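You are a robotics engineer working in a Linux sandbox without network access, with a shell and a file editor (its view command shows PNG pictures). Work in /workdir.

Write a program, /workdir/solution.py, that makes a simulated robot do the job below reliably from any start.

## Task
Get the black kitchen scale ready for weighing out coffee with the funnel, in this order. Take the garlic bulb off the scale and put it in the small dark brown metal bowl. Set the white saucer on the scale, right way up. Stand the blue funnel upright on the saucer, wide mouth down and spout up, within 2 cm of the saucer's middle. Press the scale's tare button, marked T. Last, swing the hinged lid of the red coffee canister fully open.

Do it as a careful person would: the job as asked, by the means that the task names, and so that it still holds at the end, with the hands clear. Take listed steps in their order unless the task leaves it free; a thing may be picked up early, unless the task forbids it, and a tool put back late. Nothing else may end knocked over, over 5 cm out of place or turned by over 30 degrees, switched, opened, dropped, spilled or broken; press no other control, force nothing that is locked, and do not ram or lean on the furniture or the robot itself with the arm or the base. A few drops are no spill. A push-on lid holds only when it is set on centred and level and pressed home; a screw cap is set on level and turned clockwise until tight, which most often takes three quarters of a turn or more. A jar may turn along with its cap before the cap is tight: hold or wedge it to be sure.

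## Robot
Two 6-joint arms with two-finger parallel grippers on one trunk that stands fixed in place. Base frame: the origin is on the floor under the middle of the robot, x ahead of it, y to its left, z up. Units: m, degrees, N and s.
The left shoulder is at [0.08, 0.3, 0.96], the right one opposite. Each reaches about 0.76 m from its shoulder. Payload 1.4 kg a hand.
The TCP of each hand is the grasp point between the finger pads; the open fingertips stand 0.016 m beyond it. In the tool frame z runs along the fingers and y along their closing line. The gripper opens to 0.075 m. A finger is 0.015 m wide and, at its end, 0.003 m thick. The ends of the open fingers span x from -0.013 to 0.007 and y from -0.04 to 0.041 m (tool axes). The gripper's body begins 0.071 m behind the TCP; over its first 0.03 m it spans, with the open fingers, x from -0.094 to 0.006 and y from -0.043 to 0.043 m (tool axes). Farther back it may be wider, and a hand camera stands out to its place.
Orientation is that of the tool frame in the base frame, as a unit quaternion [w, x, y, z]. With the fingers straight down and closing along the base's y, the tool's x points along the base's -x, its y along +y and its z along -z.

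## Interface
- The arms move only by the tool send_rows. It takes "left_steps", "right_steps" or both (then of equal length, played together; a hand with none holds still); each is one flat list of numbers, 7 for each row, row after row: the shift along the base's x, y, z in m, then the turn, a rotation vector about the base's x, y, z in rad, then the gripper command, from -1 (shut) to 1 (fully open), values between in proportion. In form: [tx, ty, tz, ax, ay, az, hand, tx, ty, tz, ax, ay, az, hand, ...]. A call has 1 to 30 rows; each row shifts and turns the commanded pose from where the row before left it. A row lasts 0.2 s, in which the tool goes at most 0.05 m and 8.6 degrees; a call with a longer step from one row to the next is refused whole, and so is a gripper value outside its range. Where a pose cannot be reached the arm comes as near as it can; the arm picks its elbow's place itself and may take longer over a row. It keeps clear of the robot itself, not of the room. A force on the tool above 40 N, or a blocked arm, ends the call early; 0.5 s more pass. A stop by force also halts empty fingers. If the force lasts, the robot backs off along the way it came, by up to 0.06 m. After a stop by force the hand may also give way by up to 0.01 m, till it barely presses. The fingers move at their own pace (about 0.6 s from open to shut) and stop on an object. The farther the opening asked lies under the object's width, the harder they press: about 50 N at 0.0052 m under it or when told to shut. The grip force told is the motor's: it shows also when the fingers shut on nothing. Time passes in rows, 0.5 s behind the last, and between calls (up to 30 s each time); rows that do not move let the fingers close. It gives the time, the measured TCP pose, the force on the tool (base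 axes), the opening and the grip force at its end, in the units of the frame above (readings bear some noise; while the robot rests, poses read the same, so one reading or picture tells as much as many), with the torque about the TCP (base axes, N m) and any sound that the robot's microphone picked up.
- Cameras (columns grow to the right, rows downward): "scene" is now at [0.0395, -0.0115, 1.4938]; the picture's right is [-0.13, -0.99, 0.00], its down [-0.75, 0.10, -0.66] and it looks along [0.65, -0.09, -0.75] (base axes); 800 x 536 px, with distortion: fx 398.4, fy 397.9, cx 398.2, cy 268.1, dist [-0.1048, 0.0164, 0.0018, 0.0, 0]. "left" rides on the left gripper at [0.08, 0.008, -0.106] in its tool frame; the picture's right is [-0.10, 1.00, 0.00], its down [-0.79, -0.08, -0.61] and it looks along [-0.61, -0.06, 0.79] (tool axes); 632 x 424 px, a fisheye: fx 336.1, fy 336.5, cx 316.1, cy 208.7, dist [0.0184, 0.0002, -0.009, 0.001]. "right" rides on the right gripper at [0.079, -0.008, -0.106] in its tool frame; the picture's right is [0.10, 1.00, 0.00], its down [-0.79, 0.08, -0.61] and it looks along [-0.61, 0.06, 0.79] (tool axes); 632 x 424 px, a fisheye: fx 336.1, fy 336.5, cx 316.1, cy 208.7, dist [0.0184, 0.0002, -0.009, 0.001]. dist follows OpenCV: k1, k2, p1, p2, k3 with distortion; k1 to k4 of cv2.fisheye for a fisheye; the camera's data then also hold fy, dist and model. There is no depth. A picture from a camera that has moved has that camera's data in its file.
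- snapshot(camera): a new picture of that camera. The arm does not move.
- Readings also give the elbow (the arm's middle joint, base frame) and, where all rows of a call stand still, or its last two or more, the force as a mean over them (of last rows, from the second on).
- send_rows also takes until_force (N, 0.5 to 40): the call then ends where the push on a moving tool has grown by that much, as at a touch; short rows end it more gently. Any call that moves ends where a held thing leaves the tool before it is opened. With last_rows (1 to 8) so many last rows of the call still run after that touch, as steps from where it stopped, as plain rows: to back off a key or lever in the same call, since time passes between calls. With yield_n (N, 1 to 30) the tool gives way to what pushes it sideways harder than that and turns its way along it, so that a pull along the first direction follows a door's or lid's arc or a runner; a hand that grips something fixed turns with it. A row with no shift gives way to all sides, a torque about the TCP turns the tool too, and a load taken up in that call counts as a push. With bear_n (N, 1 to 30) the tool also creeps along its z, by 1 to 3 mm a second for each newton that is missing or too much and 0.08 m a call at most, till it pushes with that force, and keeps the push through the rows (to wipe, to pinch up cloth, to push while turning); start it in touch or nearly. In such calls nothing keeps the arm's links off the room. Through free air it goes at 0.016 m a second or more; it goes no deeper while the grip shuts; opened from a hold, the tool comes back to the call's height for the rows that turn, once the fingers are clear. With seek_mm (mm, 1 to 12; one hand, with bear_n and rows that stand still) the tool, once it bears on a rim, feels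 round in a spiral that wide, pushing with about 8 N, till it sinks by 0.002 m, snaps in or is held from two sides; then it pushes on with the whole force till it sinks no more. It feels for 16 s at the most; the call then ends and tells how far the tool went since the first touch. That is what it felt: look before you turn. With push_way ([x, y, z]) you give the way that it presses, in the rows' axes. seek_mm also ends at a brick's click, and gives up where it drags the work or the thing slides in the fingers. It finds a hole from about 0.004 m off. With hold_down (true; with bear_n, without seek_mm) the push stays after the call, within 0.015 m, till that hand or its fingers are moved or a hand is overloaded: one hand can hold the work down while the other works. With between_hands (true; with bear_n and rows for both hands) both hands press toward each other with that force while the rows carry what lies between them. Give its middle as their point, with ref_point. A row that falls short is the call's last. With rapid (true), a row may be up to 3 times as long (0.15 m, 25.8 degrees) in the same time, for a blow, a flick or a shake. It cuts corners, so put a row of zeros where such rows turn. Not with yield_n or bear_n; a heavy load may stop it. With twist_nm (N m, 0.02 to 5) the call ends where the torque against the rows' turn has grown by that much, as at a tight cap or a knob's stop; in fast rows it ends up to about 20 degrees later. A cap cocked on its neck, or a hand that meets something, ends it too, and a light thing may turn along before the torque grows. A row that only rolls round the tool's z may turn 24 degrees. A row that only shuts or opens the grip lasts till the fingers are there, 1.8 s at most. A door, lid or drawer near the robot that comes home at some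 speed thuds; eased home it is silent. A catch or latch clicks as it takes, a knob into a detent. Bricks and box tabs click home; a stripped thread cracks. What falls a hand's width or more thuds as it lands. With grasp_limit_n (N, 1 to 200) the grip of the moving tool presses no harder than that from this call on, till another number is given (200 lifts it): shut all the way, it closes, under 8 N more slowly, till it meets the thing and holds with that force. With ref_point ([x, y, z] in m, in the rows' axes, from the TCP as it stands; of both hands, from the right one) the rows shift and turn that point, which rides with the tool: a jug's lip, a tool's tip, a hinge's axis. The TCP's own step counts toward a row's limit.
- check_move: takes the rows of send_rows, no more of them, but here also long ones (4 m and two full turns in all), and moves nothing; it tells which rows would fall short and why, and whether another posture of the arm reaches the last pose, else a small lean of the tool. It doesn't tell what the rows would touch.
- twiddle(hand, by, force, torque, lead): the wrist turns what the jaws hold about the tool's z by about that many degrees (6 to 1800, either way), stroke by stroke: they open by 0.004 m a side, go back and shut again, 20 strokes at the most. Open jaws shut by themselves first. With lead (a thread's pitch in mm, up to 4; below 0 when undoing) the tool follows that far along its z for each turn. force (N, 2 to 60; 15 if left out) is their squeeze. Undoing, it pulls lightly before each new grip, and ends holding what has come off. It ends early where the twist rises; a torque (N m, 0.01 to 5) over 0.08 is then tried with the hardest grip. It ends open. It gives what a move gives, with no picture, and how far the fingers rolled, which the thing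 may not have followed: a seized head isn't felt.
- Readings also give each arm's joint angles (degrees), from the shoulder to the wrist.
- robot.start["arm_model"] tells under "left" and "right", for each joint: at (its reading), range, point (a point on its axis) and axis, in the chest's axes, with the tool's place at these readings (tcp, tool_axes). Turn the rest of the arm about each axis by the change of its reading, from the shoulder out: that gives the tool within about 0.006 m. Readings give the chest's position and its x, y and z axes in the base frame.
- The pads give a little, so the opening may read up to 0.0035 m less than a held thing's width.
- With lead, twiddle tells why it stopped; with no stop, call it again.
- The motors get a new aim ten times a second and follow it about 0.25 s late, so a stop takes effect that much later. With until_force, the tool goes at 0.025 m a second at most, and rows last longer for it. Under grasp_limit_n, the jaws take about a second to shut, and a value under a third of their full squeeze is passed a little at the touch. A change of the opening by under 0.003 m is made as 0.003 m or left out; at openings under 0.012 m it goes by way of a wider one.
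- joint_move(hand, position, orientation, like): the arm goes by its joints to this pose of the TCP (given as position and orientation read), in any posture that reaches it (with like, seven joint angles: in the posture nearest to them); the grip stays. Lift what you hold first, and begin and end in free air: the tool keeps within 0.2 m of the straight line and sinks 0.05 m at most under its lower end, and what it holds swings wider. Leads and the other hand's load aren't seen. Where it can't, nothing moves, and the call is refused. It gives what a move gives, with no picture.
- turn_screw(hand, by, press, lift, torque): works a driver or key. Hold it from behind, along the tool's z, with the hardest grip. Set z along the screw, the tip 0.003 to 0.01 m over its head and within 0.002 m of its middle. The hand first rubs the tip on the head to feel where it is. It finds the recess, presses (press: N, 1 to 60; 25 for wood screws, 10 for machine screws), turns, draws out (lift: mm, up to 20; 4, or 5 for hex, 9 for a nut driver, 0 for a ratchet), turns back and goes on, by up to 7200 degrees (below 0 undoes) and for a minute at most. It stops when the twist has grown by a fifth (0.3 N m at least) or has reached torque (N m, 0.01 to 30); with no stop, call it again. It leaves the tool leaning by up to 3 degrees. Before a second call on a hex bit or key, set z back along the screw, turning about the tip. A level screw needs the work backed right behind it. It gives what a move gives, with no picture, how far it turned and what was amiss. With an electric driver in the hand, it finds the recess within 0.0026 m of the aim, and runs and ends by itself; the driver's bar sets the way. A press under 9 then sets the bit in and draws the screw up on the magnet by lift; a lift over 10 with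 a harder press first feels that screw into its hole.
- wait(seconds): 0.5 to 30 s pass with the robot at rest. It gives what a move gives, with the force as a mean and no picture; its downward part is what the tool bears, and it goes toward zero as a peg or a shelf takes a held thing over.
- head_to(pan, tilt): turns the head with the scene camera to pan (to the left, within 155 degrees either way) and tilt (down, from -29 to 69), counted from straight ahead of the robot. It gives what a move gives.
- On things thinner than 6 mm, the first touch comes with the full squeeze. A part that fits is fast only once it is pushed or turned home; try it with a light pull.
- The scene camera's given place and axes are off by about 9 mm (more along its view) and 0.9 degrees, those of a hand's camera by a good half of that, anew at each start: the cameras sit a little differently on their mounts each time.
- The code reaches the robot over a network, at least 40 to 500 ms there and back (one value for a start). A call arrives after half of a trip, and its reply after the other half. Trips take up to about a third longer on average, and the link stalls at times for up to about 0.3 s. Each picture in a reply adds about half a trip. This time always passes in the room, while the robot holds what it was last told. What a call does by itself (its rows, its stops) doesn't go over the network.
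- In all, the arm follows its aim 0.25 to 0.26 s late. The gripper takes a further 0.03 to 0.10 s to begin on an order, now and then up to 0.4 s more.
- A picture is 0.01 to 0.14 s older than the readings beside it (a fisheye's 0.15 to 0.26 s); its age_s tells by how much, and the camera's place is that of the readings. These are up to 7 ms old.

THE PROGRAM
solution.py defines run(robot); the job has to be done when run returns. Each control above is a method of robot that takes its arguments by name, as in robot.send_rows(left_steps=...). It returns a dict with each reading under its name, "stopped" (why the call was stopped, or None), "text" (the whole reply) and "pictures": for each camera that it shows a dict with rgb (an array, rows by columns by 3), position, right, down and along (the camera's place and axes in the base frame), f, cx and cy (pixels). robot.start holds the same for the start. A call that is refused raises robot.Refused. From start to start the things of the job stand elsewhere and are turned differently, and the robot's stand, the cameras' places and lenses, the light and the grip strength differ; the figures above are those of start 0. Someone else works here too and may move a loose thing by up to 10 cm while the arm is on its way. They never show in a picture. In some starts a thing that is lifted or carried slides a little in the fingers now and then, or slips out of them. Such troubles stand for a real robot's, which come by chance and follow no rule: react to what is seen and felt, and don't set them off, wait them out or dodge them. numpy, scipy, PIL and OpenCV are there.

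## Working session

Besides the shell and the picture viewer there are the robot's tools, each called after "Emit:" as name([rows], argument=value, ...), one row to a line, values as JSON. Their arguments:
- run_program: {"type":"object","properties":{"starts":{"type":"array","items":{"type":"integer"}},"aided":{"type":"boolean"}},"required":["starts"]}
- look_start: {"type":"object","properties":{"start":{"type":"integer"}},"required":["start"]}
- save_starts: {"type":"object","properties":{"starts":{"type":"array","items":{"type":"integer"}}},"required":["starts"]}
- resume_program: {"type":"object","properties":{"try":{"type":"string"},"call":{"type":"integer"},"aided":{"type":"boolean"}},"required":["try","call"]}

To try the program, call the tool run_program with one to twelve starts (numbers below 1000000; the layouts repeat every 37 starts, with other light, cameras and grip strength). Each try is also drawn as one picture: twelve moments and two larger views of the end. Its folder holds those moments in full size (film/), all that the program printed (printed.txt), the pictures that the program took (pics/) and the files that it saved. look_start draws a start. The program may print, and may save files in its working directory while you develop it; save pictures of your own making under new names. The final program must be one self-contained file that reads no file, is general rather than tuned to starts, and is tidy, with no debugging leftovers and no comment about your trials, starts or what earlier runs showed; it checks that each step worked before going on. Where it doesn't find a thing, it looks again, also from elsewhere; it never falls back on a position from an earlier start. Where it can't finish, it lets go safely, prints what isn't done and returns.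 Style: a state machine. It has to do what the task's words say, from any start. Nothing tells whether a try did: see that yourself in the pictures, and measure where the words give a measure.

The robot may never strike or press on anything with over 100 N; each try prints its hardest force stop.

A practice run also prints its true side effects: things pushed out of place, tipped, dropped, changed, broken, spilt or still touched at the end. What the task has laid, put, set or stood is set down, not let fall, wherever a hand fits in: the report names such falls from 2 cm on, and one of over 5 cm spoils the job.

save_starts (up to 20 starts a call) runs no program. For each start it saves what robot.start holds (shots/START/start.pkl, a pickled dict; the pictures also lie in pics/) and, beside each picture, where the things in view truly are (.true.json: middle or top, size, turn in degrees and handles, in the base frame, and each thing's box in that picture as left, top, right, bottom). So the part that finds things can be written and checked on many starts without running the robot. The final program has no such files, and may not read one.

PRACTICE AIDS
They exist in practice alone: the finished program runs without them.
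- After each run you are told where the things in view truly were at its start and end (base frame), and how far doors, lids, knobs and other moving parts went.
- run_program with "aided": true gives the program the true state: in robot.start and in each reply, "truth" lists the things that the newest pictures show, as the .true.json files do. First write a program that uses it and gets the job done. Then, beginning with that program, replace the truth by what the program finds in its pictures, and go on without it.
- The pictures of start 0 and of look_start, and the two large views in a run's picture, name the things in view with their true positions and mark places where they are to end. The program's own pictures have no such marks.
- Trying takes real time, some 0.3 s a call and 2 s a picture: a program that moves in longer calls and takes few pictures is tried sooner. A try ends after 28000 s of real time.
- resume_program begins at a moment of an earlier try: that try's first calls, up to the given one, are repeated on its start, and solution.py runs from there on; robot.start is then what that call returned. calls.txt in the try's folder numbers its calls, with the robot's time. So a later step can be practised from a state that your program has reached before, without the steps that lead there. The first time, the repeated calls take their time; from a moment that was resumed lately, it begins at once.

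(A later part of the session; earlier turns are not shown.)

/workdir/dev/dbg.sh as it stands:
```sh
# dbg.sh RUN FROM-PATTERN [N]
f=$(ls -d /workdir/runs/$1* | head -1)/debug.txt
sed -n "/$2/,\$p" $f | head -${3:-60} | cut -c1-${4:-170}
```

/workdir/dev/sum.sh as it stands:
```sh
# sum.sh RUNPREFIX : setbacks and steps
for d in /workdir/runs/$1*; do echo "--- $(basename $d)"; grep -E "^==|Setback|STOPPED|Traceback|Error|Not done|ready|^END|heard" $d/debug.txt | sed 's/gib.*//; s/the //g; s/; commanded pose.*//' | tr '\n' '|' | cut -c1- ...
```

Emit:
run_program(starts=[7,8,19,22,29,3,15,23], aided=true)

```text
start 7: the program ran to its end; ended at 486 s after 325 calls; force stops 0; side effects: none; picture: runs/024_start7/film.png
truly, at the start (base frame, m): garlic middle [0.493, 0.042, 0.936], turned 162.0 degrees; copper bowl middle [0.369, -0.187, 0.93], turned -42.0 degrees; saucer middle [0.371, 0.219, 0.911], turned 108.0 degrees; kitchen scale pan top [0.498, 0.0, 0.918], turned -90.0 degrees; funnel middle [0.574, -0.219, 0.962], turned -90.0 degrees; kitchen scale tare button middle [0.394, -0.055, 0.919], slid to -0.0 (shut 0.0, open 0.002); coffee canister lid middle [0.558, 0.2, 0.989], turned to -0.0 degrees (shut 0.0, open 105.0); matches box middle [0.58, -0.34, 0.915], turned -90.0 degrees; strainer middle [0.5, -0.423, 1.291], turned -90.0 degrees; wooden spoon middle [0.747, -0.198, 1.05], turned -162.0 degrees; coffee canister middle [0.56, 0.2, 0.942], turned -90.0 degrees; tea strainer middle [0.67, -0.434, 1.279], turned -90.0 degrees; kitchen scale middle [0.48, 0.0, 0.909], turned -90.0 degrees; spoon crock middle [0.795, -0.2, 0.975], turned -90.0 degrees; utensil unit top drawer middle [0.544, -0.215, 0.719], slid to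 0.0 (shut 0.0, open 0.43); wooden spoon middle [0.801, -0.273, 1.089], turned -147.0 degrees
truly, at the end (base frame, m): garlic middle [0.361, -0.186, 0.924], turned 136.0 degrees; copper bowl middle [0.369, -0.187, 0.93], turned -44.0 degrees; saucer middle [0.5, -0.003, 0.929], turned 91.0 degrees; funnel middle [0.505, -0.014, 1.0], turned -67.0 degrees; kitchen scale tare button middle [0.394, -0.055, 0.919], slid to -0.0 (shut 0.0, open 0.002); coffee canister lid middle [0.613, 0.201, 1.03], turned to 105.0 degrees (shut 0.0, open 105.0); silicone pot grip middle [0.25, -0.542, 1.051], turned -90.0 degrees; silicone pot grip middle [0.25, -0.626, 1.051], turned -90.0 degrees; coffee canister middle [0.558, 0.202, 0.942], turned -91.0 degrees; strainer middle [0.5, -0.423, 1.291], turned -90.0 degrees; front right gas knob middle [0.46, 0.55, 0.919], turned to 0.0 degrees (shut 0.0, open 180.0); matches box middle [0.58, -0.34, 0.915], turned -90.0 degrees; kitchen scale middle [0.48, 0.0, 0.909], turned -90.0 degrees; back right gas knob middle [0.46, 0.612, 0.919], turned to 0.0 degrees (shut 0.0, open 180.0); printed tea towel middle [0.25, -0.732, 0.968], its own corners [[0.24, -0.674, 0.824], [0.245, -0.783, 0.823], [0.253, -0.786, 0.862], [0.259, -0.675, 0.859]], 6% lying open
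truly, parts that move: kitchen scale tare button slides from 0 (shut) to 2 (open) mm: -0 at the start, -0 to 2 on the way, -0 at the end; coffee canister lid turns from 0 (shut) to 105 (open) degrees: -0 at the start, -0 to 105 on the way, 105 at the end; utensil unit top drawer slides from 0 (shut) to 430 (open) mm: 0 at the start, 0 to 0 on the way, 0 at the end; front right gas knob turns from 0 (shut) to 180 (open) degrees: 0 at the start, 0 to 0 on the way, 0 at the end; back right gas knob turns from 0 (shut) to 180 (open) degrees: 0 at the start, 0 to 0 on the way, 0 at the end; oven function knob turns from 0 (shut) to 120 (open) degrees: 0 at the start, 0 to 0 on the way, 0 at the end; kettle whistle turns from 0 (shut) to 70 (open) degrees: -0 at the start, -0 to -0 on the way, -0 at the end

start 8: the program ran to its end; ended at 520 s after 331 calls; force stops 0; side effects: none; picture: runs/024_start8/film.png
truly, at the start (base frame, m): garlic middle [0.521, 0.062, 0.936], turned -27.0 degrees; copper bowl middle [0.413, -0.215, 0.93], turned 155.0 degrees; saucer middle [0.382, 0.211, 0.911], turned -15.0 degrees; kitchen scale pan top [0.498, 0.0, 0.918], turned -90.0 degrees; funnel middle [0.569, -0.214, 0.962], turned -90.0 degrees; kitchen scale tare button middle [0.394, -0.055, 0.919], slid to -0.0 (shut 0.0, open 0.002); coffee canister lid middle [0.558, 0.2, 0.989], turned to -0.0 degrees (shut 0.0, open 105.0); matches box middle [0.58, -0.34, 0.915], turned -90.0 degrees; wooden spoon middle [0.747, -0.198, 1.05], turned -162.0 degrees; strainer middle [0.5, -0.423, 1.291], turned -90.0 degrees; coffee canister middle [0.56, 0.2, 0.942], turned -90.0 degrees; front right gas knob middle [0.46, 0.55, 0.919], turned to 0.0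 degrees (shut 0.0, open 180.0); kitchen scale middle [0.48, 0.0, 0.909], turned -90.0 degrees; spoon crock middle [0.795, -0.2, 0.975], turned -90.0 degrees; utensil unit top drawer middle [0.544, -0.215, 0.719], slid to 0.0 (shut 0.0, open 0.43); tea strainer middle [0.67, -0.434, 1.279], turned -90.0 degrees
truly, at the end (base frame, m): garlic middle [0.372, -0.144, 0.924], turned -40.0 degrees; copper bowl middle [0.367, -0.144, 0.93], turned 153.0 degrees; saucer middle [0.497, -0.003, 0.929], turned -27.0 degrees; funnel middle [0.501, -0.012, 1.001], turned -67.0 degrees; kitchen scale tare button middle [0.394, -0.055, 0.919], slid to -0.0 (shut 0.0, open 0.002); coffee canister lid middle [0.608, 0.196, 1.03], turned to 105.0 degrees (shut 0.0, open 105.0); silicone pot grip middle [0.25, -0.542, 1.051], turned -90.0 degrees; coffee canister middle [0.554, 0.199, 0.942], turned -93.0 degrees; strainer middle [0.5, -0.423, 1.291], turned -90.0 degrees; front right gas knob middle [0.46, 0.55, 0.919], turned to 0.0 degrees (shut 0.0, open 180.0); matches box middle [0.58, -0.34, 0.915], turned -90.0 degrees; kitchen scale middle [0.48, 0.0, 0.909], turned -90.0 degrees; back right gas knob middle [0.46, 0.612, 0.919], turned to 0.0 degrees (shut 0.0, open 180.0); printed tea towel middle [0.25, -0.732, 0.968], its own corners [[0.24, -0.674, 0.824], [0.245, -0.783, 0.823], [0.253, -0.786, 0.862], [0.259, -0.675, 0.859]], 6% lying open
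truly, parts that move: kitchen scale tare button slides from 0 (shut) to 2 (open) mm: -0 at the start, -0 to 2 on the way, -0 at the end; coffee canister lid turns from 0 (shut) to 105 (open) degrees: -0 at the start, -0 to 105 on the way, 105 at the end; front right gas knob turns from 0 (shut) to 180 (open) degrees: 0 at the start, 0 to 0 on the way, 0 at the end; utensil unit top drawer slides from 0 (shut) to 430 (open) mm: 0 at the start, 0 to 0 on the way, 0 at the end; back right gas knob turns from 0 (shut) to 180 (open) degrees: 0 at the start, 0 to 0 on the way, 0 at the end; kettle whistle turns from 0 (shut) to 70 (open) degrees: -0 at the start, -0 to -0 on the way, -0 at the end; oven function knob turns from 0 (shut) to 120 (open) degrees: 0 at the start, 0 to 0 on the way, 0 at the end

start 19: the program ran to its end; ended at 563 s after 398 calls; force stops 0; side effects: coffee caddy was pushed out of place; picture: runs/024_start19/film.png
truly, at the start (base frame, m): garlic middle [0.668, 0.102, 0.936], turned -90.0 degrees; copper bowl middle [0.518, -0.175, 0.93], turned 140.0 degrees; saucer middle [0.547, 0.33, 0.911], turned -84.0 degrees; kitchen scale pan top [0.648, 0.05, 0.918], turned -90.0 degrees; funnel middle [0.662, -0.175, 0.962], turned -90.0 degrees; kitchen scale tare button middle [0.544, -0.005, 0.919], slid to -0.0 (shut 0.0, open 0.002); coffee canister lid middle [0.708, 0.25, 0.989], turned to -0.0 degrees (shut 0.0, open 105.0); coffee canister middle [0.71, 0.25, 0.942], turned -90.0 degrees; silicone pot grip middle [0.4, -0.575, 1.051], turned -90.0 degrees; matches box middle [0.73, -0.29, 0.915], turned -90.0 degrees; kitchen scale middle [0.63, 0.05, 0.909], turned -90.0 degrees; utensil unit top drawer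 middle [0.694, -0.165, 0.719], slid to 0.0 (shut 0.0, open 0.43); front right gas knob middle [0.61, 0.6, 0.919], turned to 0.0 degrees (shut 0.0, open 180.0); oven function knob middle [0.441, -0.527, 1.18], turned to 0.0 degrees (shut 0.0, open 120.0); oven door middle [0.458, -0.697, 0.888], turned to -0.0 degrees (shut 0.0, open 88.0); back right gas knob middle [0.61, 0.663, 0.919], turned to 0.0 degrees (shut 0.0, open 180.0)
truly, at the end (base frame, m): garlic middle [0.514, -0.181, 0.924], turned -116.0 degrees; copper bowl middle [0.518, -0.175, 0.93], turned 140.0 degrees; saucer middle [0.648, 0.048, 0.929], turned -100.0 degrees; funnel middle [0.647, 0.04, 1.001], turned -92.0 degrees; kitchen scale tare button middle [0.544, -0.005, 0.919], slid to -0.0 (shut 0.0, open 0.002); coffee canister lid middle [0.543, 0.216, 0.989], turned to -0.0 degrees (shut 0.0, open 105.0); silicone pot grip middle [0.4, -0.492, 1.051], turned -90.0 degrees; silicone pot grip middle [0.4, -0.575, 1.051], turned -90.0 degrees; oven function knob middle [0.441, -0.527, 1.18], turned to 0.0 degrees (shut 0.0, open 120.0); coffee canister middle [0.542, 0.215, 0.942], turned 161.0 degrees; printed tea towel middle [0.4, -0.682, 0.968], its own corners [[0.39, -0.624, 0.824], [0.395, -0.733, 0.823], [0.403, -0.736, 0.862], [0.409, -0.625, 0.859]], 6% lying open
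truly, parts that move: kitchen scale tare button slides from 0 (shut) to 2 (open) mm: -0 at the start, -0 to 1.1 on the way, -0 at the end; coffee canister lid turns from 0 (shut) to 105 (open) degrees: -0 at the start, -0 to -0 on the way, -0 at the end; utensil unit top drawer slides from 0 (shut) to 430 (open) mm: 0 at the start, 0 to 0 on the way, 0 at the end; front right gas knob turns from 0 (shut) to 180 (open) degrees: 0 at the start, 0 to 0 on the way, 0 at the end; oven function knob turns from 0 (shut) to 120 (open) degrees: 0 at the start, 0 to 0 on the way, 0 at the end; oven door turns from 0 (shut) to 88 (open) degrees: -0 at the start, -0 to -0 on the way, -0 at the end; back right gas knob turns from 0 (shut) to 180 (open) degrees: 0 at the start, 0 to 0 on the way, 0 at the end; back middle gas knob turns from 0 (shut) to 180 (open) degrees: 0 at the start, 0 to 0 on the way, 0 at the end

start 22: the program ran to its end; ended at 534 s after 332 calls; force stops 0; side effects: none; picture: runs/024_start22/film.png
truly, at the start (base frame, m): garlic middle [0.547, 0.085, 0.936], turned 26.0 degrees; copper bowl middle [0.453, -0.234, 0.93], turned -51.0 degrees; saucer middle [0.514, 0.377, 0.911], turned 17.0 degrees; kitchen scale pan top [0.598, 0.1, 0.918], turned -90.0 degrees; funnel middle [0.672, -0.11, 0.962], turned -90.0 degrees; kitchen scale tare button middle [0.494, 0.045, 0.919], slid to -0.0 (shut 0.0, open 0.002); coffee canister lid middle [0.658, 0.3, 0.989], turned to -0.0 degrees (shut 0.0, open 105.0); silicone pot grip middle [0.35, -0.442, 1.051], turned -90.0 degrees; silicone pot grip middle [0.35, -0.525, 1.051], turned -90.0 degrees; kitchen scale middle [0.58, 0.1, 0.909], turned -90.0 degrees; coffee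 canister middle [0.66, 0.3, 0.942], turned -90.0 degrees; matches box middle [0.68, -0.24, 0.915], turned -90.0 degrees; printed tea towel middle [0.35, -0.632, 0.968], its own corners [[0.34, -0.574, 0.824], [0.345, -0.683, 0.823], [0.353, -0.686, 0.862], [0.359, -0.575, 0.859]], 6% lying open; utensil unit top drawer middle [0.644, -0.115, 0.719], slid to 0.0 (shut 0.0, open 0.43); oven door middle [0.408, -0.647, 0.888], turned to -0.0 degrees (shut 0.0, open 88.0); front right gas knob middle [0.56, 0.65, 0.919], turned to 0.0 degrees (shut 0.0, open 180.0)
truly, at the end (base frame, m): garlic middle [0.454, -0.233, 0.924], turned -10.0 degrees; copper bowl middle [0.452, -0.235, 0.93], turned -51.0 degrees; saucer middle [0.598, 0.096, 0.929], turned -10.0 degrees; kitchen scale pan top [0.598, 0.1, 0.918], turned -90.0 degrees; funnel middle [0.602, 0.085, 1.0], turned -70.0 degrees; kitchen scale tare button middle [0.494, 0.045, 0.919], slid to -0.0 (shut 0.0, open 0.002); coffee canister lid middle [0.71, 0.3, 1.03], turned to 105.0 degrees (shut 0.0, open 105.0); silicone pot grip middle [0.35, -0.442, 1.051], turned -90.0 degrees; silicone pot grip middle [0.35, -0.525, 1.051], turned -90.0 degrees; oven function knob middle [0.391, -0.477, 1.18], turned to 0.0 degrees (shut 0.0, open 120.0); printed tea towel middle [0.35, -0.632, 0.968], its own corners [[0.34, -0.574, 0.824], [0.345, -0.683, 0.823], [0.353, -0.686, 0.862], [0.359, -0.575, 0.859]], 6% lying open; strainer middle [0.6, -0.323, 1.291], turned -90.0 degrees; oven door middle [0.408, -0.647, 0.888], turned to -0.0 degrees (shut 0.0, open 88.0); kitchen scale middle [0.58, 0.1, 0.909], turned -90.0 degrees; coffee canister middle [0.655, 0.302, 0.942], turned -92.0 degrees
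truly, parts that move: kitchen scale tare button slides from 0 (shut) to 2 (open) mm: -0 at the start, -0 to 2 on the way, -0 at the end; coffee canister lid turns from 0 (shut) to 105 (open) degrees: -0 at the start, -0 to 105 on the way, 105 at the end; utensil unit top drawer slides from 0 (shut) to 430 (open) mm: 0 at the start, 0 to 0 on the way, 0 at the end; oven door turns from 0 (shut) to 88 (open) degrees: -0 at the start, -0 to -0 on the way, -0 at the end; front right gas knob turns from 0 (shut) to 180 (open) degrees: 0 at the start, 0 to 0 on the way, 0 at the end; oven function knob turns from 0 (shut) to 120 (open) degrees: 0 at the start, 0 to 0 on the way, 0 at the end; back right gas knob turns from 0 (shut) to 180 (open) degrees: 0 at the start, 0 to 0 on the way, 0 at the end; back middle gas knob turns from 0 (shut) to 180 (open) degrees: 0 at the start, 0 to 0 on the way, 0 at the end

start 29: the program ran to its end; ended at 597 s after 421 calls; force stops 0; side effects: none; picture: runs/024_start29/film.png
truly, at the start (base frame, m): garlic middle [0.61, 0.11, 0.936], turned 107.0 degrees; copper bowl middle [0.45, -0.166, 0.93], turned 59.0 degrees; saucer middle [0.513, 0.246, 0.911], turned 4.0 degrees; kitchen scale pan top [0.598, 0.05, 0.918], turned -90.0 degrees; funnel middle [0.604, -0.145, 0.962], turned -90.0 degrees; kitchen scale tare button middle [0.494, -0.005, 0.919], slid to -0.0 (shut 0.0, open 0.002); coffee canister lid middle [0.658, 0.25, 0.989], turned to -0.0 degrees (shut 0.0, open 105.0); silicone pot grip middle [0.35, -0.492, 1.051], turned -90.0 degrees; coffee canister middle [0.66, 0.25, 0.942], turned -90.0 degrees; kitchen scale middle [0.58, 0.05, 0.909], turned -90.0 degrees; matches box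 middle [0.68, -0.29, 0.915], turned -90.0 degrees; printed tea towel middle [0.35, -0.682, 0.968], its own corners [[0.34, -0.624, 0.824], [0.345, -0.733, 0.823], [0.353, -0.736, 0.862], [0.359, -0.625, 0.859]], 6% lying open; front right gas knob middle [0.56, 0.6, 0.919], turned to 0.0 degrees (shut 0.0, open 180.0); utensil unit top drawer middle [0.644, -0.165, 0.719], slid to 0.0 (shut 0.0, open 0.43); oven door middle [0.408, -0.697, 0.888], turned to -0.0 degrees (shut 0.0, open 88.0); back right gas knob middle [0.56, 0.663, 0.919], turned to 0.0 degrees (shut 0.0, open 180.0)
truly, at the end (base frame, m): garlic middle [0.447, -0.165, 0.924], turned 75.0 degrees; copper bowl middle [0.45, -0.168, 0.93], turned 59.0 degrees; saucer middle [0.606, 0.051, 0.929], turned -12.0 degrees; kitchen scale pan top [0.598, 0.05, 0.918], turned -90.0 degrees; funnel middle [0.605, 0.04, 1.0], turned -95.0 degrees; kitchen scale tare button middle [0.494, -0.005, 0.919], slid to -0.0 (shut 0.0, open 0.002); coffee canister lid middle [0.712, 0.249, 1.03], turned to 105.0 degrees (shut 0.0, open 105.0); silicone pot grip middle [0.35, -0.492, 1.051], turned -90.0 degrees; silicone pot grip middle [0.35, -0.575, 1.051], turned -90.0 degrees; oven function knob middle [0.391, -0.527, 1.18], turned to 0.0 degrees (shut 0.0, open 120.0); printed tea towel middle [0.35, -0.682, 0.968], its own corners [[0.34, -0.624, 0.824], [0.345, -0.733, 0.823], [0.353, -0.736, 0.862], [0.359, -0.625, 0.859]], 6% lying open; strainer middle [0.6, -0.373, 1.291], turned -90.0 degrees; coffee canister middle [0.657, 0.25, 0.942], turned -91.0 degrees; kitchen scale middle [0.58, 0.05, 0.909], turned -90.0 degrees
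truly, parts that move: kitchen scale tare button slides from 0 (shut) to 2 (open) mm: -0 at the start, -0 to 2 on the way, -0 at the end; coffee canister lid turns from 0 (shut) to 105 (open) degrees: -0 at the start, -0 to 105 on the way, 105 at the end; front right gas knob turns from 0 (shut) to 180 (open) degrees: 0 at the start, 0 to 0 on the way, 0 at the end; utensil unit top drawer slides from 0 (shut) to 430 (open) mm: 0 at the start, 0 to 0 on the way, 0 at the end; oven door turns from 0 (shut) to 88 (open) degrees: -0 at the start, -0 to -0 on the way, -0 at the end; back right gas knob turns from 0 (shut) to 180 (open) degrees: 0 at the start, 0 to 0 on the way, 0 at the end; oven function knob turns from 0 (shut) to 120 (open) degrees: 0 at the start, 0 to 0 on the way, 0 at the end; kettle whistle turns from 0 (shut) to 70 (open) degrees: -0 at the start, -0 to -0 on the way, -0 at the end

start 3: the program ran to its end; ended at 495 s after 349 calls; force stops 0; side effects: none; picture: runs/024_start3/film.png
truly, at the start (base frame, m): garlic middle [0.599, -0.031, 0.936], turned -111.0 degrees; copper bowl middle [0.461, -0.217, 0.93], turned -80.0 degrees; saucer middle [0.473, 0.205, 0.911], turned -27.0 degrees; kitchen scale pan top [0.598, -0.05, 0.918], turned -90.0 degrees; funnel middle [0.618, -0.231, 0.962], turned -90.0 degrees; kitchen scale tare button middle [0.494, -0.105, 0.919], slid to -0.0 (shut 0.0, open 0.002); coffee canister lid middle [0.658, 0.15, 0.989], turned to -0.0 degrees (shut 0.0, open 105.0); front right gas knob middle [0.56, 0.5, 0.919], turned to 0.0 degrees (shut 0.0, open 180.0); back right gas knob middle [0.56, 0.563, 0.919], turned to 0.0 degrees (shut 0.0, open 180.0); kitchen scale middle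 [0.58, -0.05, 0.909], turned -90.0 degrees; utensil unit top drawer middle [0.644, -0.265, 0.719], slid to 0.0 (shut 0.0, open 0.43); matches box middle [0.68, -0.39, 0.915], turned -90.0 degrees; coffee canister middle [0.66, 0.15, 0.942], turned -90.0 degrees; back middle gas knob middle [0.56, 0.625, 0.919], turned to 0.0 degrees (shut 0.0, open 180.0)
truly, at the end (base frame, m): garlic middle [0.455, -0.223, 0.924], turned -127.0 degrees; copper bowl middle [0.461, -0.217, 0.93], turned -80.0 degrees; saucer middle [0.599, -0.052, 0.929], turned -48.0 degrees; kitchen scale pan top [0.598, -0.05, 0.918], turned -90.0 degrees; funnel middle [0.6, -0.062, 1.001], turned -75.0 degrees; kitchen scale tare button middle [0.494, -0.105, 0.919], slid to -0.0 (shut 0.0, open 0.002); coffee canister lid middle [0.709, 0.15, 1.03], turned to 105.0 degrees (shut 0.0, open 105.0); silicone pot grip middle [0.35, -0.592, 1.051], turned -90.0 degrees; oven function knob middle [0.391, -0.628, 1.18], turned to 0.0 degrees (shut 0.0, open 120.0); silicone pot grip middle [0.35, -0.676, 1.051], turned -90.0 degrees; front right gas knob middle [0.56, 0.5, 0.919], turned to 0.0 degrees (shut 0.0, open 180.0); back right gas knob middle [0.56, 0.563, 0.919], turned to 0.0 degrees (shut 0.0, open 180.0)
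truly, parts that move: kitchen scale tare button slides from 0 (shut) to 2 (open) mm: -0 at the start, -0 to 2 on the way, -0 at the end; coffee canister lid turns from 0 (shut) to 105 (open) degrees: -0 at the start, -0 to 105 on the way, 105 at the end; front right gas knob turns from 0 (shut) to 180 (open) degrees: 0 at the start, 0 to 0 on the way, 0 at the end; back right gas knob turns from 0 (shut) to 180 (open) degrees: 0 at the start, 0 to 0 on the way, 0 at the end; utensil unit top drawer slides from 0 (shut) to 430 (open) mm: 0 at the start, 0 to 0 on the way, 0 at the end; back middle gas knob turns from 0 (shut) to 180 (open) degrees: 0 at the start, 0 to 0 on the way, 0 at the end; oven function knob turns from 0 (shut) to 120 (open) degrees: 0 at the start, 0 to 0 on the way, 0 at the end; kettle whistle turns from 0 (shut) to 70 (open) degrees: -0 at the start, -0 to -0 on the way, -0 at the end

start 15: the program ran to its end; ended at 512 s after 352 calls; force stops 0; side effects: none; picture: runs/024_start15/film.png
truly, at the start (base frame, m): garlic middle [0.614, -0.095, 0.936], turned -117.0 degrees; copper bowl middle [0.442, -0.278, 0.93], turned 122.0 degrees; saucer middle [0.434, 0.214, 0.911], turned 163.0 degrees; kitchen scale pan top [0.548, -0.05, 0.918], turned -90.0 degrees; funnel middle [0.625, -0.241, 0.962], turned -90.0 degrees; kitchen scale tare button middle [0.444, -0.105, 0.919], slid to -0.0 (shut 0.0, open 0.002); coffee canister lid middle [0.608, 0.15, 0.989], turned to -0.0 degrees (shut 0.0, open 105.0); silicone pot grip middle [0.3, -0.592, 1.051], turned -90.0 degrees; front right gas knob middle [0.51, 0.5, 0.919], turned to 0.0 degrees (shut 0.0, open 180.0); back right gas knob middle [0.51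, 0.563, 0.919], turned to 0.0 degrees (shut 0.0, open 180.0); matches box middle [0.63, -0.39, 0.915], turned -90.0 degrees; coffee canister middle [0.61, 0.15, 0.942], turned -90.0 degrees; utensil unit top drawer middle [0.594, -0.265, 0.719], slid to 0.0 (shut 0.0, open 0.43); back middle gas knob middle [0.51, 0.625, 0.919], turned to 0.0 degrees (shut 0.0, open 180.0); kitchen scale middle [0.53, -0.05, 0.909], turned -90.0 degrees; printed tea towel middle [0.3, -0.782, 0.968], its own corners [[0.29, -0.724, 0.824], [0.295, -0.833, 0.823], [0.303, -0.836, 0.862], [0.309, -0.725, 0.859]], 6% lying open
truly, at the end (base frame, m): garlic middle [0.437, -0.284, 0.924], turned -133.0 degrees; copper bowl middle [0.442, -0.278, 0.93], turned 123.0 degrees; saucer middle [0.549, -0.052, 0.929], turned 148.0 degrees; funnel middle [0.554, -0.063, 1.0], turned -72.0 degrees; kitchen scale tare button middle [0.444, -0.105, 0.919], slid to -0.0 (shut 0.0, open 0.002); coffee canister lid middle [0.662, 0.149, 1.03], turned to 105.0 degrees (shut 0.0, open 105.0); silicone pot grip middle [0.3, -0.592, 1.051], turned -90.0 degrees; oven function knob middle [0.341, -0.628, 1.18], turned to 0.0 degrees (shut 0.0, open 120.0); front right gas knob middle [0.51, 0.5, 0.919], turned to 0.0 degrees (shut 0.0, open 180.0); silicone pot grip middle [0.3, -0.676, 1.051], turned -90.0 degrees; back right gas knob middle [0.51, 0.563, 0.919], turned to 0.0 degrees (shut 0.0, open 180.0); strainer middle [0.55, -0.473, 1.291], turned -90.0 degrees; kitchen scale middle [0.53, -0.05, 0.909], turned -90.0 degrees; coffee canister middle [0.607, 0.151, 0.942], turned -92.0 degrees; matches box middle [0.63, -0.39, 0.915], turned -90.0 degrees
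truly, parts that move: kitchen scale tare button slides from 0 (shut) to 2 (open) mm: -0 at the start, -0 to 2 on the way, -0 at the end; coffee canister lid turns from 0 (shut) to 105 (open) degrees: -0 at the start, -0 to 105 on the way, 105 at the end; front right gas knob turns from 0 (shut) to 180 (open) degrees: 0 at the start, 0 to 0 on the way, 0 at the end; back right gas knob turns from 0 (shut) to 180 (open) degrees: 0 at the start, 0 to 0 on the way, 0 at the end; utensil unit top drawer slides from 0 (shut) to 430 (open) mm: 0 at the start, 0 to 0 on the way, 0 at the end; back middle gas knob turns from 0 (shut) to 180 (open) degrees: 0 at the start, 0 to 0 on the way, 0 at the end; oven door turns from 0 (shut) to 88 (open) degrees: -0 at the start, -0 to -0 on the way, -0 at the end; kettle whistle turns from 0 (shut) to 70 (open) degrees: -0 at the start, -0 to -0 on the way, -0 at the end

start 23: the program ran to its end; ended at 513 s after 345 calls; force stops 0; side effects: none; picture: runs/024_start23/film.png
truly, at the start (base frame, m): garlic middle [0.599, 0.045, 0.936], turned -42.0 degrees; copper bowl middle [0.522, -0.261, 0.93], turned 61.0 degrees; saucer middle [0.52, 0.255, 0.911], turned 60.0 degrees; kitchen scale pan top [0.648, 0.05, 0.918], turned -90.0 degrees; funnel middle [0.675, -0.171, 0.962], turned -90.0 degrees; kitchen scale tare button middle [0.544, -0.005, 0.919], slid to -0.0 (shut 0.0, open 0.002); coffee canister lid middle [0.708, 0.25, 0.989], turned to -0.0 degrees (shut 0.0, open 105.0); silicone pot grip middle [0.4, -0.492, 1.051], turned -90.0 degrees; printed tea towel middle [0.4, -0.682, 0.968], its own corners [[0.39, -0.624, 0.824], [0.395, -0.733, 0.823], [0.403, -0.736, 0.862], [0.409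, -0.625, 0.859]], 6% lying open; kitchen scale middle [0.63, 0.05, 0.909], turned -90.0 degrees; coffee canister middle [0.71, 0.25, 0.942], turned -90.0 degrees; matches box middle [0.73, -0.29, 0.915], turned -90.0 degrees; oven door middle [0.458, -0.697, 0.888], turned to -0.0 degrees (shut 0.0, open 88.0); front right gas knob middle [0.61, 0.6, 0.919], turned to 0.0 degrees (shut 0.0, open 180.0); utensil unit top drawer middle [0.694, -0.165, 0.719], slid to 0.0 (shut 0.0, open 0.43)
truly, at the end (base frame, m): garlic middle [0.524, -0.261, 0.924], turned -74.0 degrees; copper bowl middle [0.521, -0.261, 0.93], turned 63.0 degrees; saucer middle [0.648, 0.045, 0.929], turned 43.0 degrees; kitchen scale pan top [0.648, 0.05, 0.918], turned -90.0 degrees; funnel middle [0.654, 0.037, 1.001], turned -63.0 degrees; kitchen scale tare button middle [0.544, -0.005, 0.919], slid to -0.0 (shut 0.0, open 0.002); coffee canister lid middle [0.761, 0.25, 1.03], turned to 105.0 degrees (shut 0.0, open 105.0); silicone pot grip middle [0.4, -0.492, 1.051], turned -90.0 degrees; silicone pot grip middle [0.4, -0.575, 1.051], turned -90.0 degrees; oven function knob middle [0.441, -0.527, 1.18], turned to 0.0 degrees (shut 0.0, open 120.0); printed tea towel middle [0.4, -0.682, 0.968], its own corners [[0.39, -0.624, 0.824], [0.395, -0.733, 0.823], [0.403, -0.736, 0.862], [0.409, -0.625, 0.859]], 6% lying open; kitchen scale middle [0.63, 0.05, 0.909], turned -90.0 degrees
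truly, parts that move: kitchen scale tare button slides from 0 (shut) to 2 (open) mm: -0 at the start, -0 to 1.3 on the way, -0 at the end; coffee canister lid turns from 0 (shut) to 105 (open) degrees: -0 at the start, -0 to 105 on the way, 105 at the end; oven door turns from 0 (shut) to 88 (open) degrees: -0 at the start, -0 to -0 on the way, -0 at the end; front right gas knob turns from 0 (shut) to 180 (open) degrees: 0 at the start, 0 to 0 on the way, 0 at the end; utensil unit top drawer slides from 0 (shut) to 430 (open) mm: 0 at the start, 0 to 0 on the way, 0 at the end; oven function knob turns from 0 (shut) to 120 (open) degrees: 0 at the start, 0 to 0 on the way, 0 at the end; back right gas knob turns from 0 (shut) to 180 (open) degrees: 0 at the start, 0 to 0 on the way, 0 at the end; kettle whistle turns from 0 (shut) to 70 (open) degrees: -0 at the start, -0 to -0 on the way, -0 at the end
```

```bash
cd /workdir && sh dev/sum.sh 024 1500
```

```text
--- 024_start15
== garlic in bowl |== saucer on scale |Setback: saucer is not where it was.|== saucer on scale |== funnel on saucer |== scale tared | #176 heard click|== lid's catch undone |== lid's catch undone |== canister back in its place |== lid fully open |The scale is ready and canister is open.|END 352 511.8|

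--- 024_start19
== garlic in bowl |== garlic in bowl |Setback: garlic is not where it was.|== garlic in bowl |== saucer on scale |Setback: saucer is not where it was.|== saucer on scale |== funnel on saucer |== scale tared | #223 heard click|== lid's catch undone |== lid's catch undone |== lid's catch undone |Setback: left arm has no free way.|== lid's catch undone | #332 STOPPED stopped in row 2 (right hand): held thing left tool|Setback: right arm was stopped: stopped in row 2 (right hand): held thing left tool|== lid's catch undone | #357 STOPPED stopped in row 2 (left hand): held thing left tool|Setback: left arm was stopped: stopped in row 2 (left hand): held thing left tool|== lid's catch undone |Not done: lid's catch undone; canister back in its place; lid fully open.|END 398 563.0|

--- 024_start22
== garlic in bowl |== saucer on scale |== funnel on saucer |== scale tared | #163 heard click|== lid's catch undone |== lid's catch undone |== canister back in its place |== lid fully open |The scale is ready and canister is open.|END 332 533.6|

--- 024_start23
== garlic in bowl |Setback: garlic is not where it was.|== garlic in bowl |== saucer on scale |== funnel on saucer |== scale tared | #175 heard click|== lid's catch undone |== lid's catch undone |== lid's catch undone |== canister back in its place |== lid fully open |The scale is ready and canister is open.|END 345 512.5|

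--- 024_start29
== garlic in bowl |== garlic in bowl |== saucer on scale |== funnel on saucer |== scale tared | #203 heard click|== lid's catch undone |== lid's catch undone |Setback: canister is not where it was.|== lid's catch undone |== canister back in its place |== lid fully open |The scale is ready and canister is open.|END 421 597.2|

--- 024_start3
== garlic in bowl |Setback: garlic is not where it was.|== garlic in bowl |== saucer on scale |== funnel on saucer |== scale tared | #179 heard click|== lid's catch undone |== lid's catch undone |== canister back in its place |== lid fully open |The scale is ready and canister is open.|END 349 494.9|

--- 024_start7
== garlic in bowl |== saucer on scale |== funnel on saucer |== scale tared | #159 heard click|== lid's catch undone |== lid's catch undone |== canister back in its place |== lid fully open |The scale is ready and canister is open.|END 325 485.8|

--- 024_start8
== garlic in bowl |== saucer on scale |== funnel on saucer |== scale tared | #160 heard click|== lid's catch undone |== lid's catch undone |== canister back in its place |== lid fully open |The scale is ready and canister is open.|END 331 519.0|
```

```bash
cd /workdir && sh dev/dbg.sh 024_start19 "heard click" 175 175
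```

```text
 #223 heard click
 #223 t316 r -> (544 -7 931) h31 t35 r0  err [0. 1. 7.] 0.5deg lead [-1. -1. -1.] w0.0
 #224 t318 r -> (544 -7 931) h31 t35 r0  err [0. 0. 6.] 0.8deg lead [-1. -1. -7.] w0.0
 #225 t319 r -> (544 -7 931) h31 t35 r0  err [0. 0. 6.] 0.8deg lead [ -2.  -2. -14.] w0.0
 #226 t320 r -> (544 -7 931) h31 t35 r0  err [0. 0. 5.] 0.5deg lead [ -2.  -2. -19.] w0.0
 #227 t322 r -> (544 -7 983) h31 t35 r-0  err [0. 1. 3.] 0.5deg lead [-0. -1. -3.] w0.0
 #228 t326 r -> (230 -300 1050) h0 t22 r0 via1 err [4. 2. 1.] 0.8deg lead [-4. -2. -1.] w0.0
 #229 grip 0.0749 0.0 0.0749 0.0
 #232 look scene  can+ sca+ sau+(0 0 -1) fun+(1 -3 1)L2/2 bow+(-1 -1 1) lid+0/-0 
== the lid's catch undone gib True zero True
 #233 look left  can+ sca+ bow+(-1 -1 1) lid+0/-0 
 #234 t336 l -> (626 214 957) h22 t63 r0 via1 err [-2.  2.  1.] 0.7deg lead [ 2. -2. -1.] w74.9
 #236 look left  can+(1 1 -1)y-0/0 fun+(1 -3 2)L2/2 lid+0/-0 
 #237 t339 l -> (644 221 955) h22 t63 r0  err [ 0. -2.  2.] 0.7deg lead [ 2.  0. -3.] w74.9
 #238 t340 l -> (644 221 955) h22 t63 r0  err [ 1. -1.  1.] 0.4deg lead [ 1.  1. -4.] w74.9
 #240 look left  can+(0 1 -1)y-1/0 fun+(2 -3 2)L2/2 lid+0/-0 
 #241 t344 l -> (678 236 951) h22 t63 r0  err [1. 0. 2.] 0.7deg lead [-0.  1. -5.] w74.9
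 #242 t345 l -> (678 236 951) h22 t63 r0  err [ 1. -0. -0.] 0.5deg lead [-1.  1. -5.] w74.9
 #244 look left  can+(0 1 -1)y-1/0 lid+0/-0 
 #245 t350 l -> (702 245 948) h22 t63 r0  err [-1. -2. -0.] 0.2deg lead [ 0.  3. -5.] w74.9
 #246 grip 0.0741 5.3 0.0749 0.1
 #247 grip 0.0738 39.5 0.0749 0.2
 #249 look left  can+(-1 1 -1)y0/1 lidX0/0 
 #250 t358 l -> (531 219 956) h-38 t63 r0 via1 err [ 6.  3. -7.] 1.2deg lead [-6. -0.  2.] w73.8
 #252 look left  can+(1 5 -1)L2/1y-59/-58 bow+(-0 -1 1) lid+0/0 
 #253 t361 l -> (539 227 948) h-37 t65 r-0  err [-1.  0.  1.] 0.9deg lead [-5. -0.  1.] w73.8
 #254 grip 0.0749 0.1 0.0749 0.0
 #255 t364 l -> (478 272 955) h-38 t65 r-0  err [ 6. -0. -2.] 0.2deg lead [-6.  0.  2.] w74.9
 #257 look left  can+(1 3 -0)y-59/-58 fun+(1 -3 2)L2/2 bow+(-0 -1 1) lid+0/-0 
 #258 t370 l -> (230 300 1050) h0 t22 r0 via1 err [ 3.  1. -4.] 0.6deg lead [-3. -1.  4.] w74.9
 #261 look scene  can+(1 1 -1)y-59/-58 sca+ sau+(0 0 -0) fun+(1 -3 2)L2/2 bow+(-0 -1 1) lid+0/-0 
== the lid's catch undone gib True zero True
 #262 look left  can+(1 1 -1)y-58/-58 sca+ bow+(-0 -1 1) lid+0/-0 
 #263 t377 l -> (475 269 957) h-36 t63 r-0 via1 err [-0.  1. -3.] 0.5deg lead [ 0. -1.  3.] w74.9
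 #265 look left  can+(1 0 -1)y-59/-58 fun+(1 -3 2)L2/2 bow+(-0 -1 1) lid+0/-0 
 #266 t380 l -> (491 257 955) h-36 t63 r0  err [-2.  1. -1.] 0.2deg lead [ 2. -2.  4.] w74.9
 #267 t381 l -> (491 257 955) h-36 t63 r0  err [ 1. -0.  1.] 0.1deg lead [ 1. -1.  3.] w74.9
 #269 look left  can+(1 0 -1)y-59/-58 fun+(1 -3 2)L2/2 bow+(-0 -1 1) lid+0/-0 
 #270 t385 l -> (522 235 951) h-36 t63 r0  err [-1.  1.  0.] 0.2deg lead [ 2. -3.  2.] w74.9
 #272 look left  can+(1 0 -1)y-59/-58 bow+(-0 -1 1) lid+0/-0 
 #273 t388 l -> (523 234 951) h-36 t63 r0  err [ 1. -1.  0.] 0.4deg lead [ 1. -2.  2.] w74.9
 #274 t391 l -> (543 220 948) h-36 t63 r0  err [1. 1. 0.] 0.3deg lead [ 0. -3.  2.] w74.9
 #275 grip 0.0744 5.1 0.0749 0.0
 #276 grip 0.0738 39.1 0.0749 0.0
 #278 look left  can+(1 1 -1)y-58/-57 bow+(-0 -1 1) lid+0/0 
 #279 t397 l -> (531 220 957) h-39 t63 r0 via1 err [ 5. -1. -8.] 0.8deg lead [-5. -2.  9.] w73.8
 #281 look left  can+(-1 4 -1)L3/0y-59/-59 bow+(-0 -1 1) lid+0/0 
 #282 t400 l -> (533 220 949) h-38 t65 r0  err [-1. -0.  1.] 0.6deg lead [-3. -1.  9.] w73.8
 #283 grip 0.0749 0.2 0.0749 0.1
 #284 t403 l -> (474 266 957) h-38 t65 r0  err [ 7.  1. -2.] 0.2deg lead [-6. -1.  2.] w74.9
 #286 look left  can+(1 2 -0)y-59/-59 fun+(0 -3 2)L2/2 bow+(-0 -1 1) lid+0/-0 
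 #287 t408 l -> (230 300 1050) h0 t22 r0 via1 err [ 5.  0. -5.] 0.4deg lead [-5. -0.  5.] w74.9
 #290 look scene  can+(1 1 -1)y-59/-59 sca+ sau+(0 0 -0) fun+(0 -3 2)L2/2 bow+(-0 -1 1) lid+0/-0 
== the lid's catch undone gib True zero True
 #291 look right  can+(1 3 -1)y-60/-59 sca+ sau+(0 0 -0) fun+(0 -3 2)L2/2 bow+(-0 -1 1) lid+0/-0 
 #292 t417 r -> (488 132 961) h53 t58 r0 via1 err [ 1. -2.  2.] 0.9deg lead [-1.  2. -2.] w74.9
 #294 look right  can+(-0 0 -1)y-60/-59 sca+(0 0 -0) fun+(0 -3 2)L2/2 lid+0/-0 
 #295 t420 r -> (499 146 958) h53 t58 r0  err [1. 1. 3.] 0.9deg lead [-3.  1. -5.] w74.9
 #296 t421 r -> (499 146 958) h53 t58 r0  err [-0.  1.  1.] 0.5deg lead [-3. -1. -6.] w74.9
 #297 t422 r -> (499 146 958) h53 t58 r0  err [-1.  0.  0.] 0.5deg lead [-2. -1. -6.] w74.9
 #299 look right  can+(-0 0 -1)y-61/-59 sca+(0 0 -0) fun+(0 -3 2)L2/2 lid+0/-0 
 #300 t426 r -> (521 176 953) h52 t58 r0  err [ 0. -0.  1.] 0.5deg lead [-2. -1. -6.] w74.9
 #302 look right  can+(-0 0 -1)y-61/-59 sca+(0 0 -0) fun+(0 -3 2)L2/2 lid+0/-0 
 #303 t428 r -> (522 177 953) h52 t58 r0  err [-0. -0. -0.] 0.4deg lead [-2. -1. -7.] w74.9
 #304 t431 r -> (537 197 950) h52 t58 r0  err [-0. -1.  1.] 0.4deg lead [-2.  0. -8.] w74.9
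 #305 grip 0.0749 0.0 0.0744 4.2
 #306 grip 0.0749 0.1 0.0738 39.7
 #308 look right  canX(-1 2 -1)y-60/-59 sca+(0 0 -0) lid+0/0 
 #309 look left  can+(0 1 -1)y-70/-59 bow+(-1 -1 1) lid+0/0 
Setback: the left arm has no free way.
 #310 grip 0.0749 0.0 0.0749 0.0
 #311 t441 r -> (495 138 961) h52 t58 r0  err [ 1.  3. -9.] 1.1deg lead [-1. -3.  9.] w74.9
 #312 grip 0.0749 0.1 0.0749 0.2
 #313 t446 r -> (230 -300 1050) h0 t22 r0 via1 err [ 1.  2. -3.] 0.8deg lead [-1. -2.  3.] w74.9
 #316 look scene  can+(1 1 -1)y-70/-60 sca+ sau+(0 0 -0) fun+(0 -3 2)L2/2 bow+(-1 -1 1) lid+0/-0 
== the lid's catch undone gib True zero True
 #317 look right  can+(1 2 -1)y-69/-60 sca+ sau+(0 0 -0) fun+(0 -3 2)L2/2 bow+(-1 -1 1) lid+0/-0 
 #318 t455 r -> (481 150 961) h43 t58 r0 via1 err [ 0. -0.  3.] 0.9deg lead [-0.  0. -3.] w74.9
 #320 look right  can+(0 1 -1)y-70/-60 sca+(0 0 -0) fun+(0 -3 2)L2/2 lid+0/-0 
 #321 t458 r -> (495 162 958) h42 t58 r0  err [0. 2. 1.] 0.9deg lead [-1. -1. -4.] w74.9
 #322 t459 r -> (495 162 958) h42 t58 r0  err [-1.  0. -1.] 0.6deg lead [ 0. -2. -4.] w74.9
 #324 look right  can+(1 1 -1)y-71/-60 sca+(0 0 -0) fun+(0 -3 2)L2/2 lid+0/-0 
 #325 t463 r -> (522 188 953) h41 t58 r0  err [-2.  1.  2.] 1.2deg lead [ 2. -3. -6.] w74.9
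 #326 t464 r -> (522 188 953) h41 t58 r0  err [ 1. -0.  2.] 0.1deg lead [ 1. -2. -7.] w74.9
 #327 t464 r -> (522 188 953) h41 t58 r0  err [ 0.  0. -1.] 0.1deg lead [ 1. -3. -7.] w74.9
 #329 look right  can+(1 1 -1)y-71/-60 sca+(0 0 -0) fun+(0 -3 2)L2/2 lid+0/-0 
 #330 t469 r -> (541 206 950) h41 t58 r0  err [-3. -3.  1.] 0.4deg lead [ 4.  0. -8.] w74.9
 #331 grip 0.0749 0.1 0.0707 6.3
 #332 STOPPED stopped in row 2 (right hand): the held thing left the tool; the commanded pose is now the measured one
 #332 grip 0.0749 0.1 0.0 39.6
Setback: the right arm was stopped: stopped in row 2 (right hand): the held thing left the tool; the commanded pose is now the measured one.
 #333 t475 r -> (486 150 958) h40 t58 r-0  err [ 2. -1. -8.] 0.7deg lead [-2.  1.  8.] w0.0
 #334 t479 r -> (230 -300 1050) h0 t22 r0 via1 err [ 1.  1. -4.] 0.4deg lead [-1. -1.  4.] w0.0
 #335 grip 0.0749 0.0 0.0749 0.1
 #338 look scene  can+(1 1 -1)y-73/-42 sca+ sau+(0 0 -0) fun+(0 -3 2)L2/2 bow+(-1 -1 1) lid+0/-0 
== the lid's catch undone gib True zero True
 #339 look left  can+(1 2 -1)y-71/-42 sca+ bow+(-1 -1 1) lid+0/-0 
 #340 t488 l -> (520 316 958) h-49 t63 r0 via1 err [ 2. -2. -4.] 0.4deg lead [-2.  2.  4.] w74.9
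 #342 look left  can+(1 2 -1)y-69/-42 fun+(0 -3 2)L2/2 bow+(-1 -1 1) lid+0/-0 
 #343 t491 l -> (532 300 955) h-47 t63 r0  err [3. 3. 3.] 0.4deg lead [-5. -2.  1.] w74.9
 #344 t492 l -> (532 300 955) h-47 t63 r0  err [-0. -0. -5.] 0.5deg lead [-5. -1.  6.] w74.9
 #345 t493 l -> (532 300 955) h-47 t63 r0  err [-1. -1. -5.] 0.7deg lead [-4. -1. 11.] w74.9
 #346 t494 l -> (532 300 955) h-47 t63 r0  err [-1. -0. -1.] 0.4deg lead [-3. -0. 12.] w74.9
 #348 look left  can+(1 2 -1)y-81/-42 fun+(0 -3 2)L2/2 bow+(-1 -1 1) lid+0/-0 
 #349 t498 l -> (559 273 951) h-59 t63 r0  err [1. 2. 9.] 1.8deg lead [-4. -3.  2.] w74.9
 #350 t499 l -> (559 273 951) h-59 t63 r0  err [ 1. -1.  1.] 0.4deg lead [-5. -2.  1.] w74.9
 #352 look left  can+(1 2 -1)y-81/-42 bow+(-1 -1 1) lidX0/-0 
 #353 t502 l -> (560 272 951) h-59 t63 r0  err [ 2. -0.  1.] 0.2deg lead [-7. -1. -0.] w74.9
 #354 t503 l -> (560 272 951) h-59 t63 r0  err [-0. -1. -1.] 0.5deg lead [-6. -1.  1.] w74.9
 #355 t505 l -> (575 253 949) h-59 t63 r0  err [-4.  3. -0.] 0.1deg lead [-2. -4.  1.] w74.9
 #356 grip 0.0705 5.0 0.0749 0.0
 #357 STOPPED stopped in row 2 (left hand): the held thing left the tool; the commanded pose is now the measured one
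 #357 grip 0.0403 0.3 0.0749 0.0
Setback: the left arm was stopped: stopped in row 2 (left hand): the held thing left the tool; the commanded pose is now the measured one.
 #358 grip 0.0603 0.1 0.0749 0.1
 #359 t511 l -> (526 312 957) h-58 t63 r1  err [ 2.  0. -3.] 0.4deg lead [-2. -0.  3.] w60.3
 #360 t514 l -> (230 300 1050) h0 t22 r0 via1 err [ 1. -1. -2.] 0.3deg lead [-1.  1.  2.] w60.3
 #361 grip 0.0749 0.1 0.0749 0.1
 #364 look scene  canX(-19 33 -1)y-81/-51 sca+ sau+(0 0 -0) fun+(0 -3 2)L2/2 bow+(-1 -1 1) lidX0/-0 
 #364 search canister True 0.6s  can+(-0 1 -0)y-2/-51
== the lid's catch undone gib True zero True
 #365 look left  can+(1 0 -0)y-3/-51 sca+ bow+(-1 -1 1) lid+0/-0 
 #366 t524 l -> (512 177 958) h19 t63 r-0 via1 err [-3.  2. -0.] 0.7deg lead [ 3. -2.  0.] w74.9
 #368 look left  can+(1 0 -1)y-3/-51 fun+(0 -3 2)L2/2 lid+0/-0 
 #369 t527 l -> (530 184 955) h20 t63 r0  err [-0. -2.  2.] 0.4deg lead [ 3. -0. -1.] w74.9
 #370 t528 l -> (530 184 955) h20 t63 r0  err [ 1. -1.  2.] 0.8deg lead [ 2.  1. -4.] w74.9
 #371 t529 l -> (530 184 955) h20 t63 r0  err [ 2. -1.  1.] 0.4deg lead [ 1.  1. -4.] w74.9
 #372 t530 l -> (530 184 955) h20 t63 r0  err [ 1.  1. -1.] 0.2deg lead [ 0.  1. -4.] w74.9
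 #374 look left  can+(0 0 -1)y-2/-51 fun+(0 -3 2)L2/2 lid+0/-0 
 #375 t534 l -> (565 197 951) h20 t63 r0  err [-3.  1. -4.] 0.7deg lead [ 3. -0. -0.] w74.9
 #376 t535 l -> (565 197 951) h20 t63 r0  err [ 1. -0.  1.] 0.2deg lead [ 2.  0. -1.] w74.9
 #378 look left  can+(0 1 -1)y-3/-51 fun+(0 -3 2)L2/2 lid+0/-0 
 #379 t538 l -> (566 198 951) h20 t63 r0  err [ 2. -1.  3.] 0.2deg lead [ 1.  1. -4.] w74.9
 #380 t539 l -> (566 198 951) h20 t63 r0  err [ 1. -0.  1.] 0.2deg lead [-0.  1. -6.] w74.9
 #381 t540 l -> (566 198 951) h20 t63 r0  err [-0. -0. -1.] 0.1deg lead [-0.  1. -5.] w74.9
 #382 t542 l -> (589 206 948) h20 t63 r0  err [-5. -1. -5.] 0.6deg lead [ 5.  2. -0.] w74.9
 #383 grip 0.0749 6.2 0.0749 0.1
 #384 grip 0.0741 38.3 0.0749 0.1
 #386 look left  canX(1 2 -1)y-5/-55 fun+(0 -3 2)L2/2 lid+0/-0 
 #387 t550 l -> (523 226 953) h-35 t63 r1 via1 err [ 4.  3. -7.] 1.2deg lead [ 1. -1.  7.] w74.1
 #389 look left  can+(-0 2 -1)L2/1y-60/250 bow+(-1 -1 1) lid+0/0 
 #390 t553 l -> (526 233 943) h-35 t64 r0  err [ 1. -1.  0.] 0.3deg lead [ 0. -0.  7.] w74.1
 #391 grip 0.0749 0.0 0.0749 0.2
 #392 t556 l -> (465 275 952) h-35 t64 r-0  err [ 3. -2.  1.] 0.4deg lead [-3.  2. -1.] w74.9
 #394 look left  can+(1 1 -0)y-56/251 fun+(0 -3 2)L2/2 bow+(-1 -1 1) lid+0/-0 
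 #395 t561 l -> (230 300 1050) h0 t22 r0 via1 err [-0. -1. -2.] 0.5deg lead [0. 1. 2.] w74.9
 #398 look scene  can+(0 1 -1)y-65/251 sca+ sau+(0 0 -0) fun+(0 -3 2)L2/2 bow+(-1 -1 1) lid+0/-0 
Not done: the lid's catch undone; the canister back in its place; the lid fully open.
END 398 563.0
```

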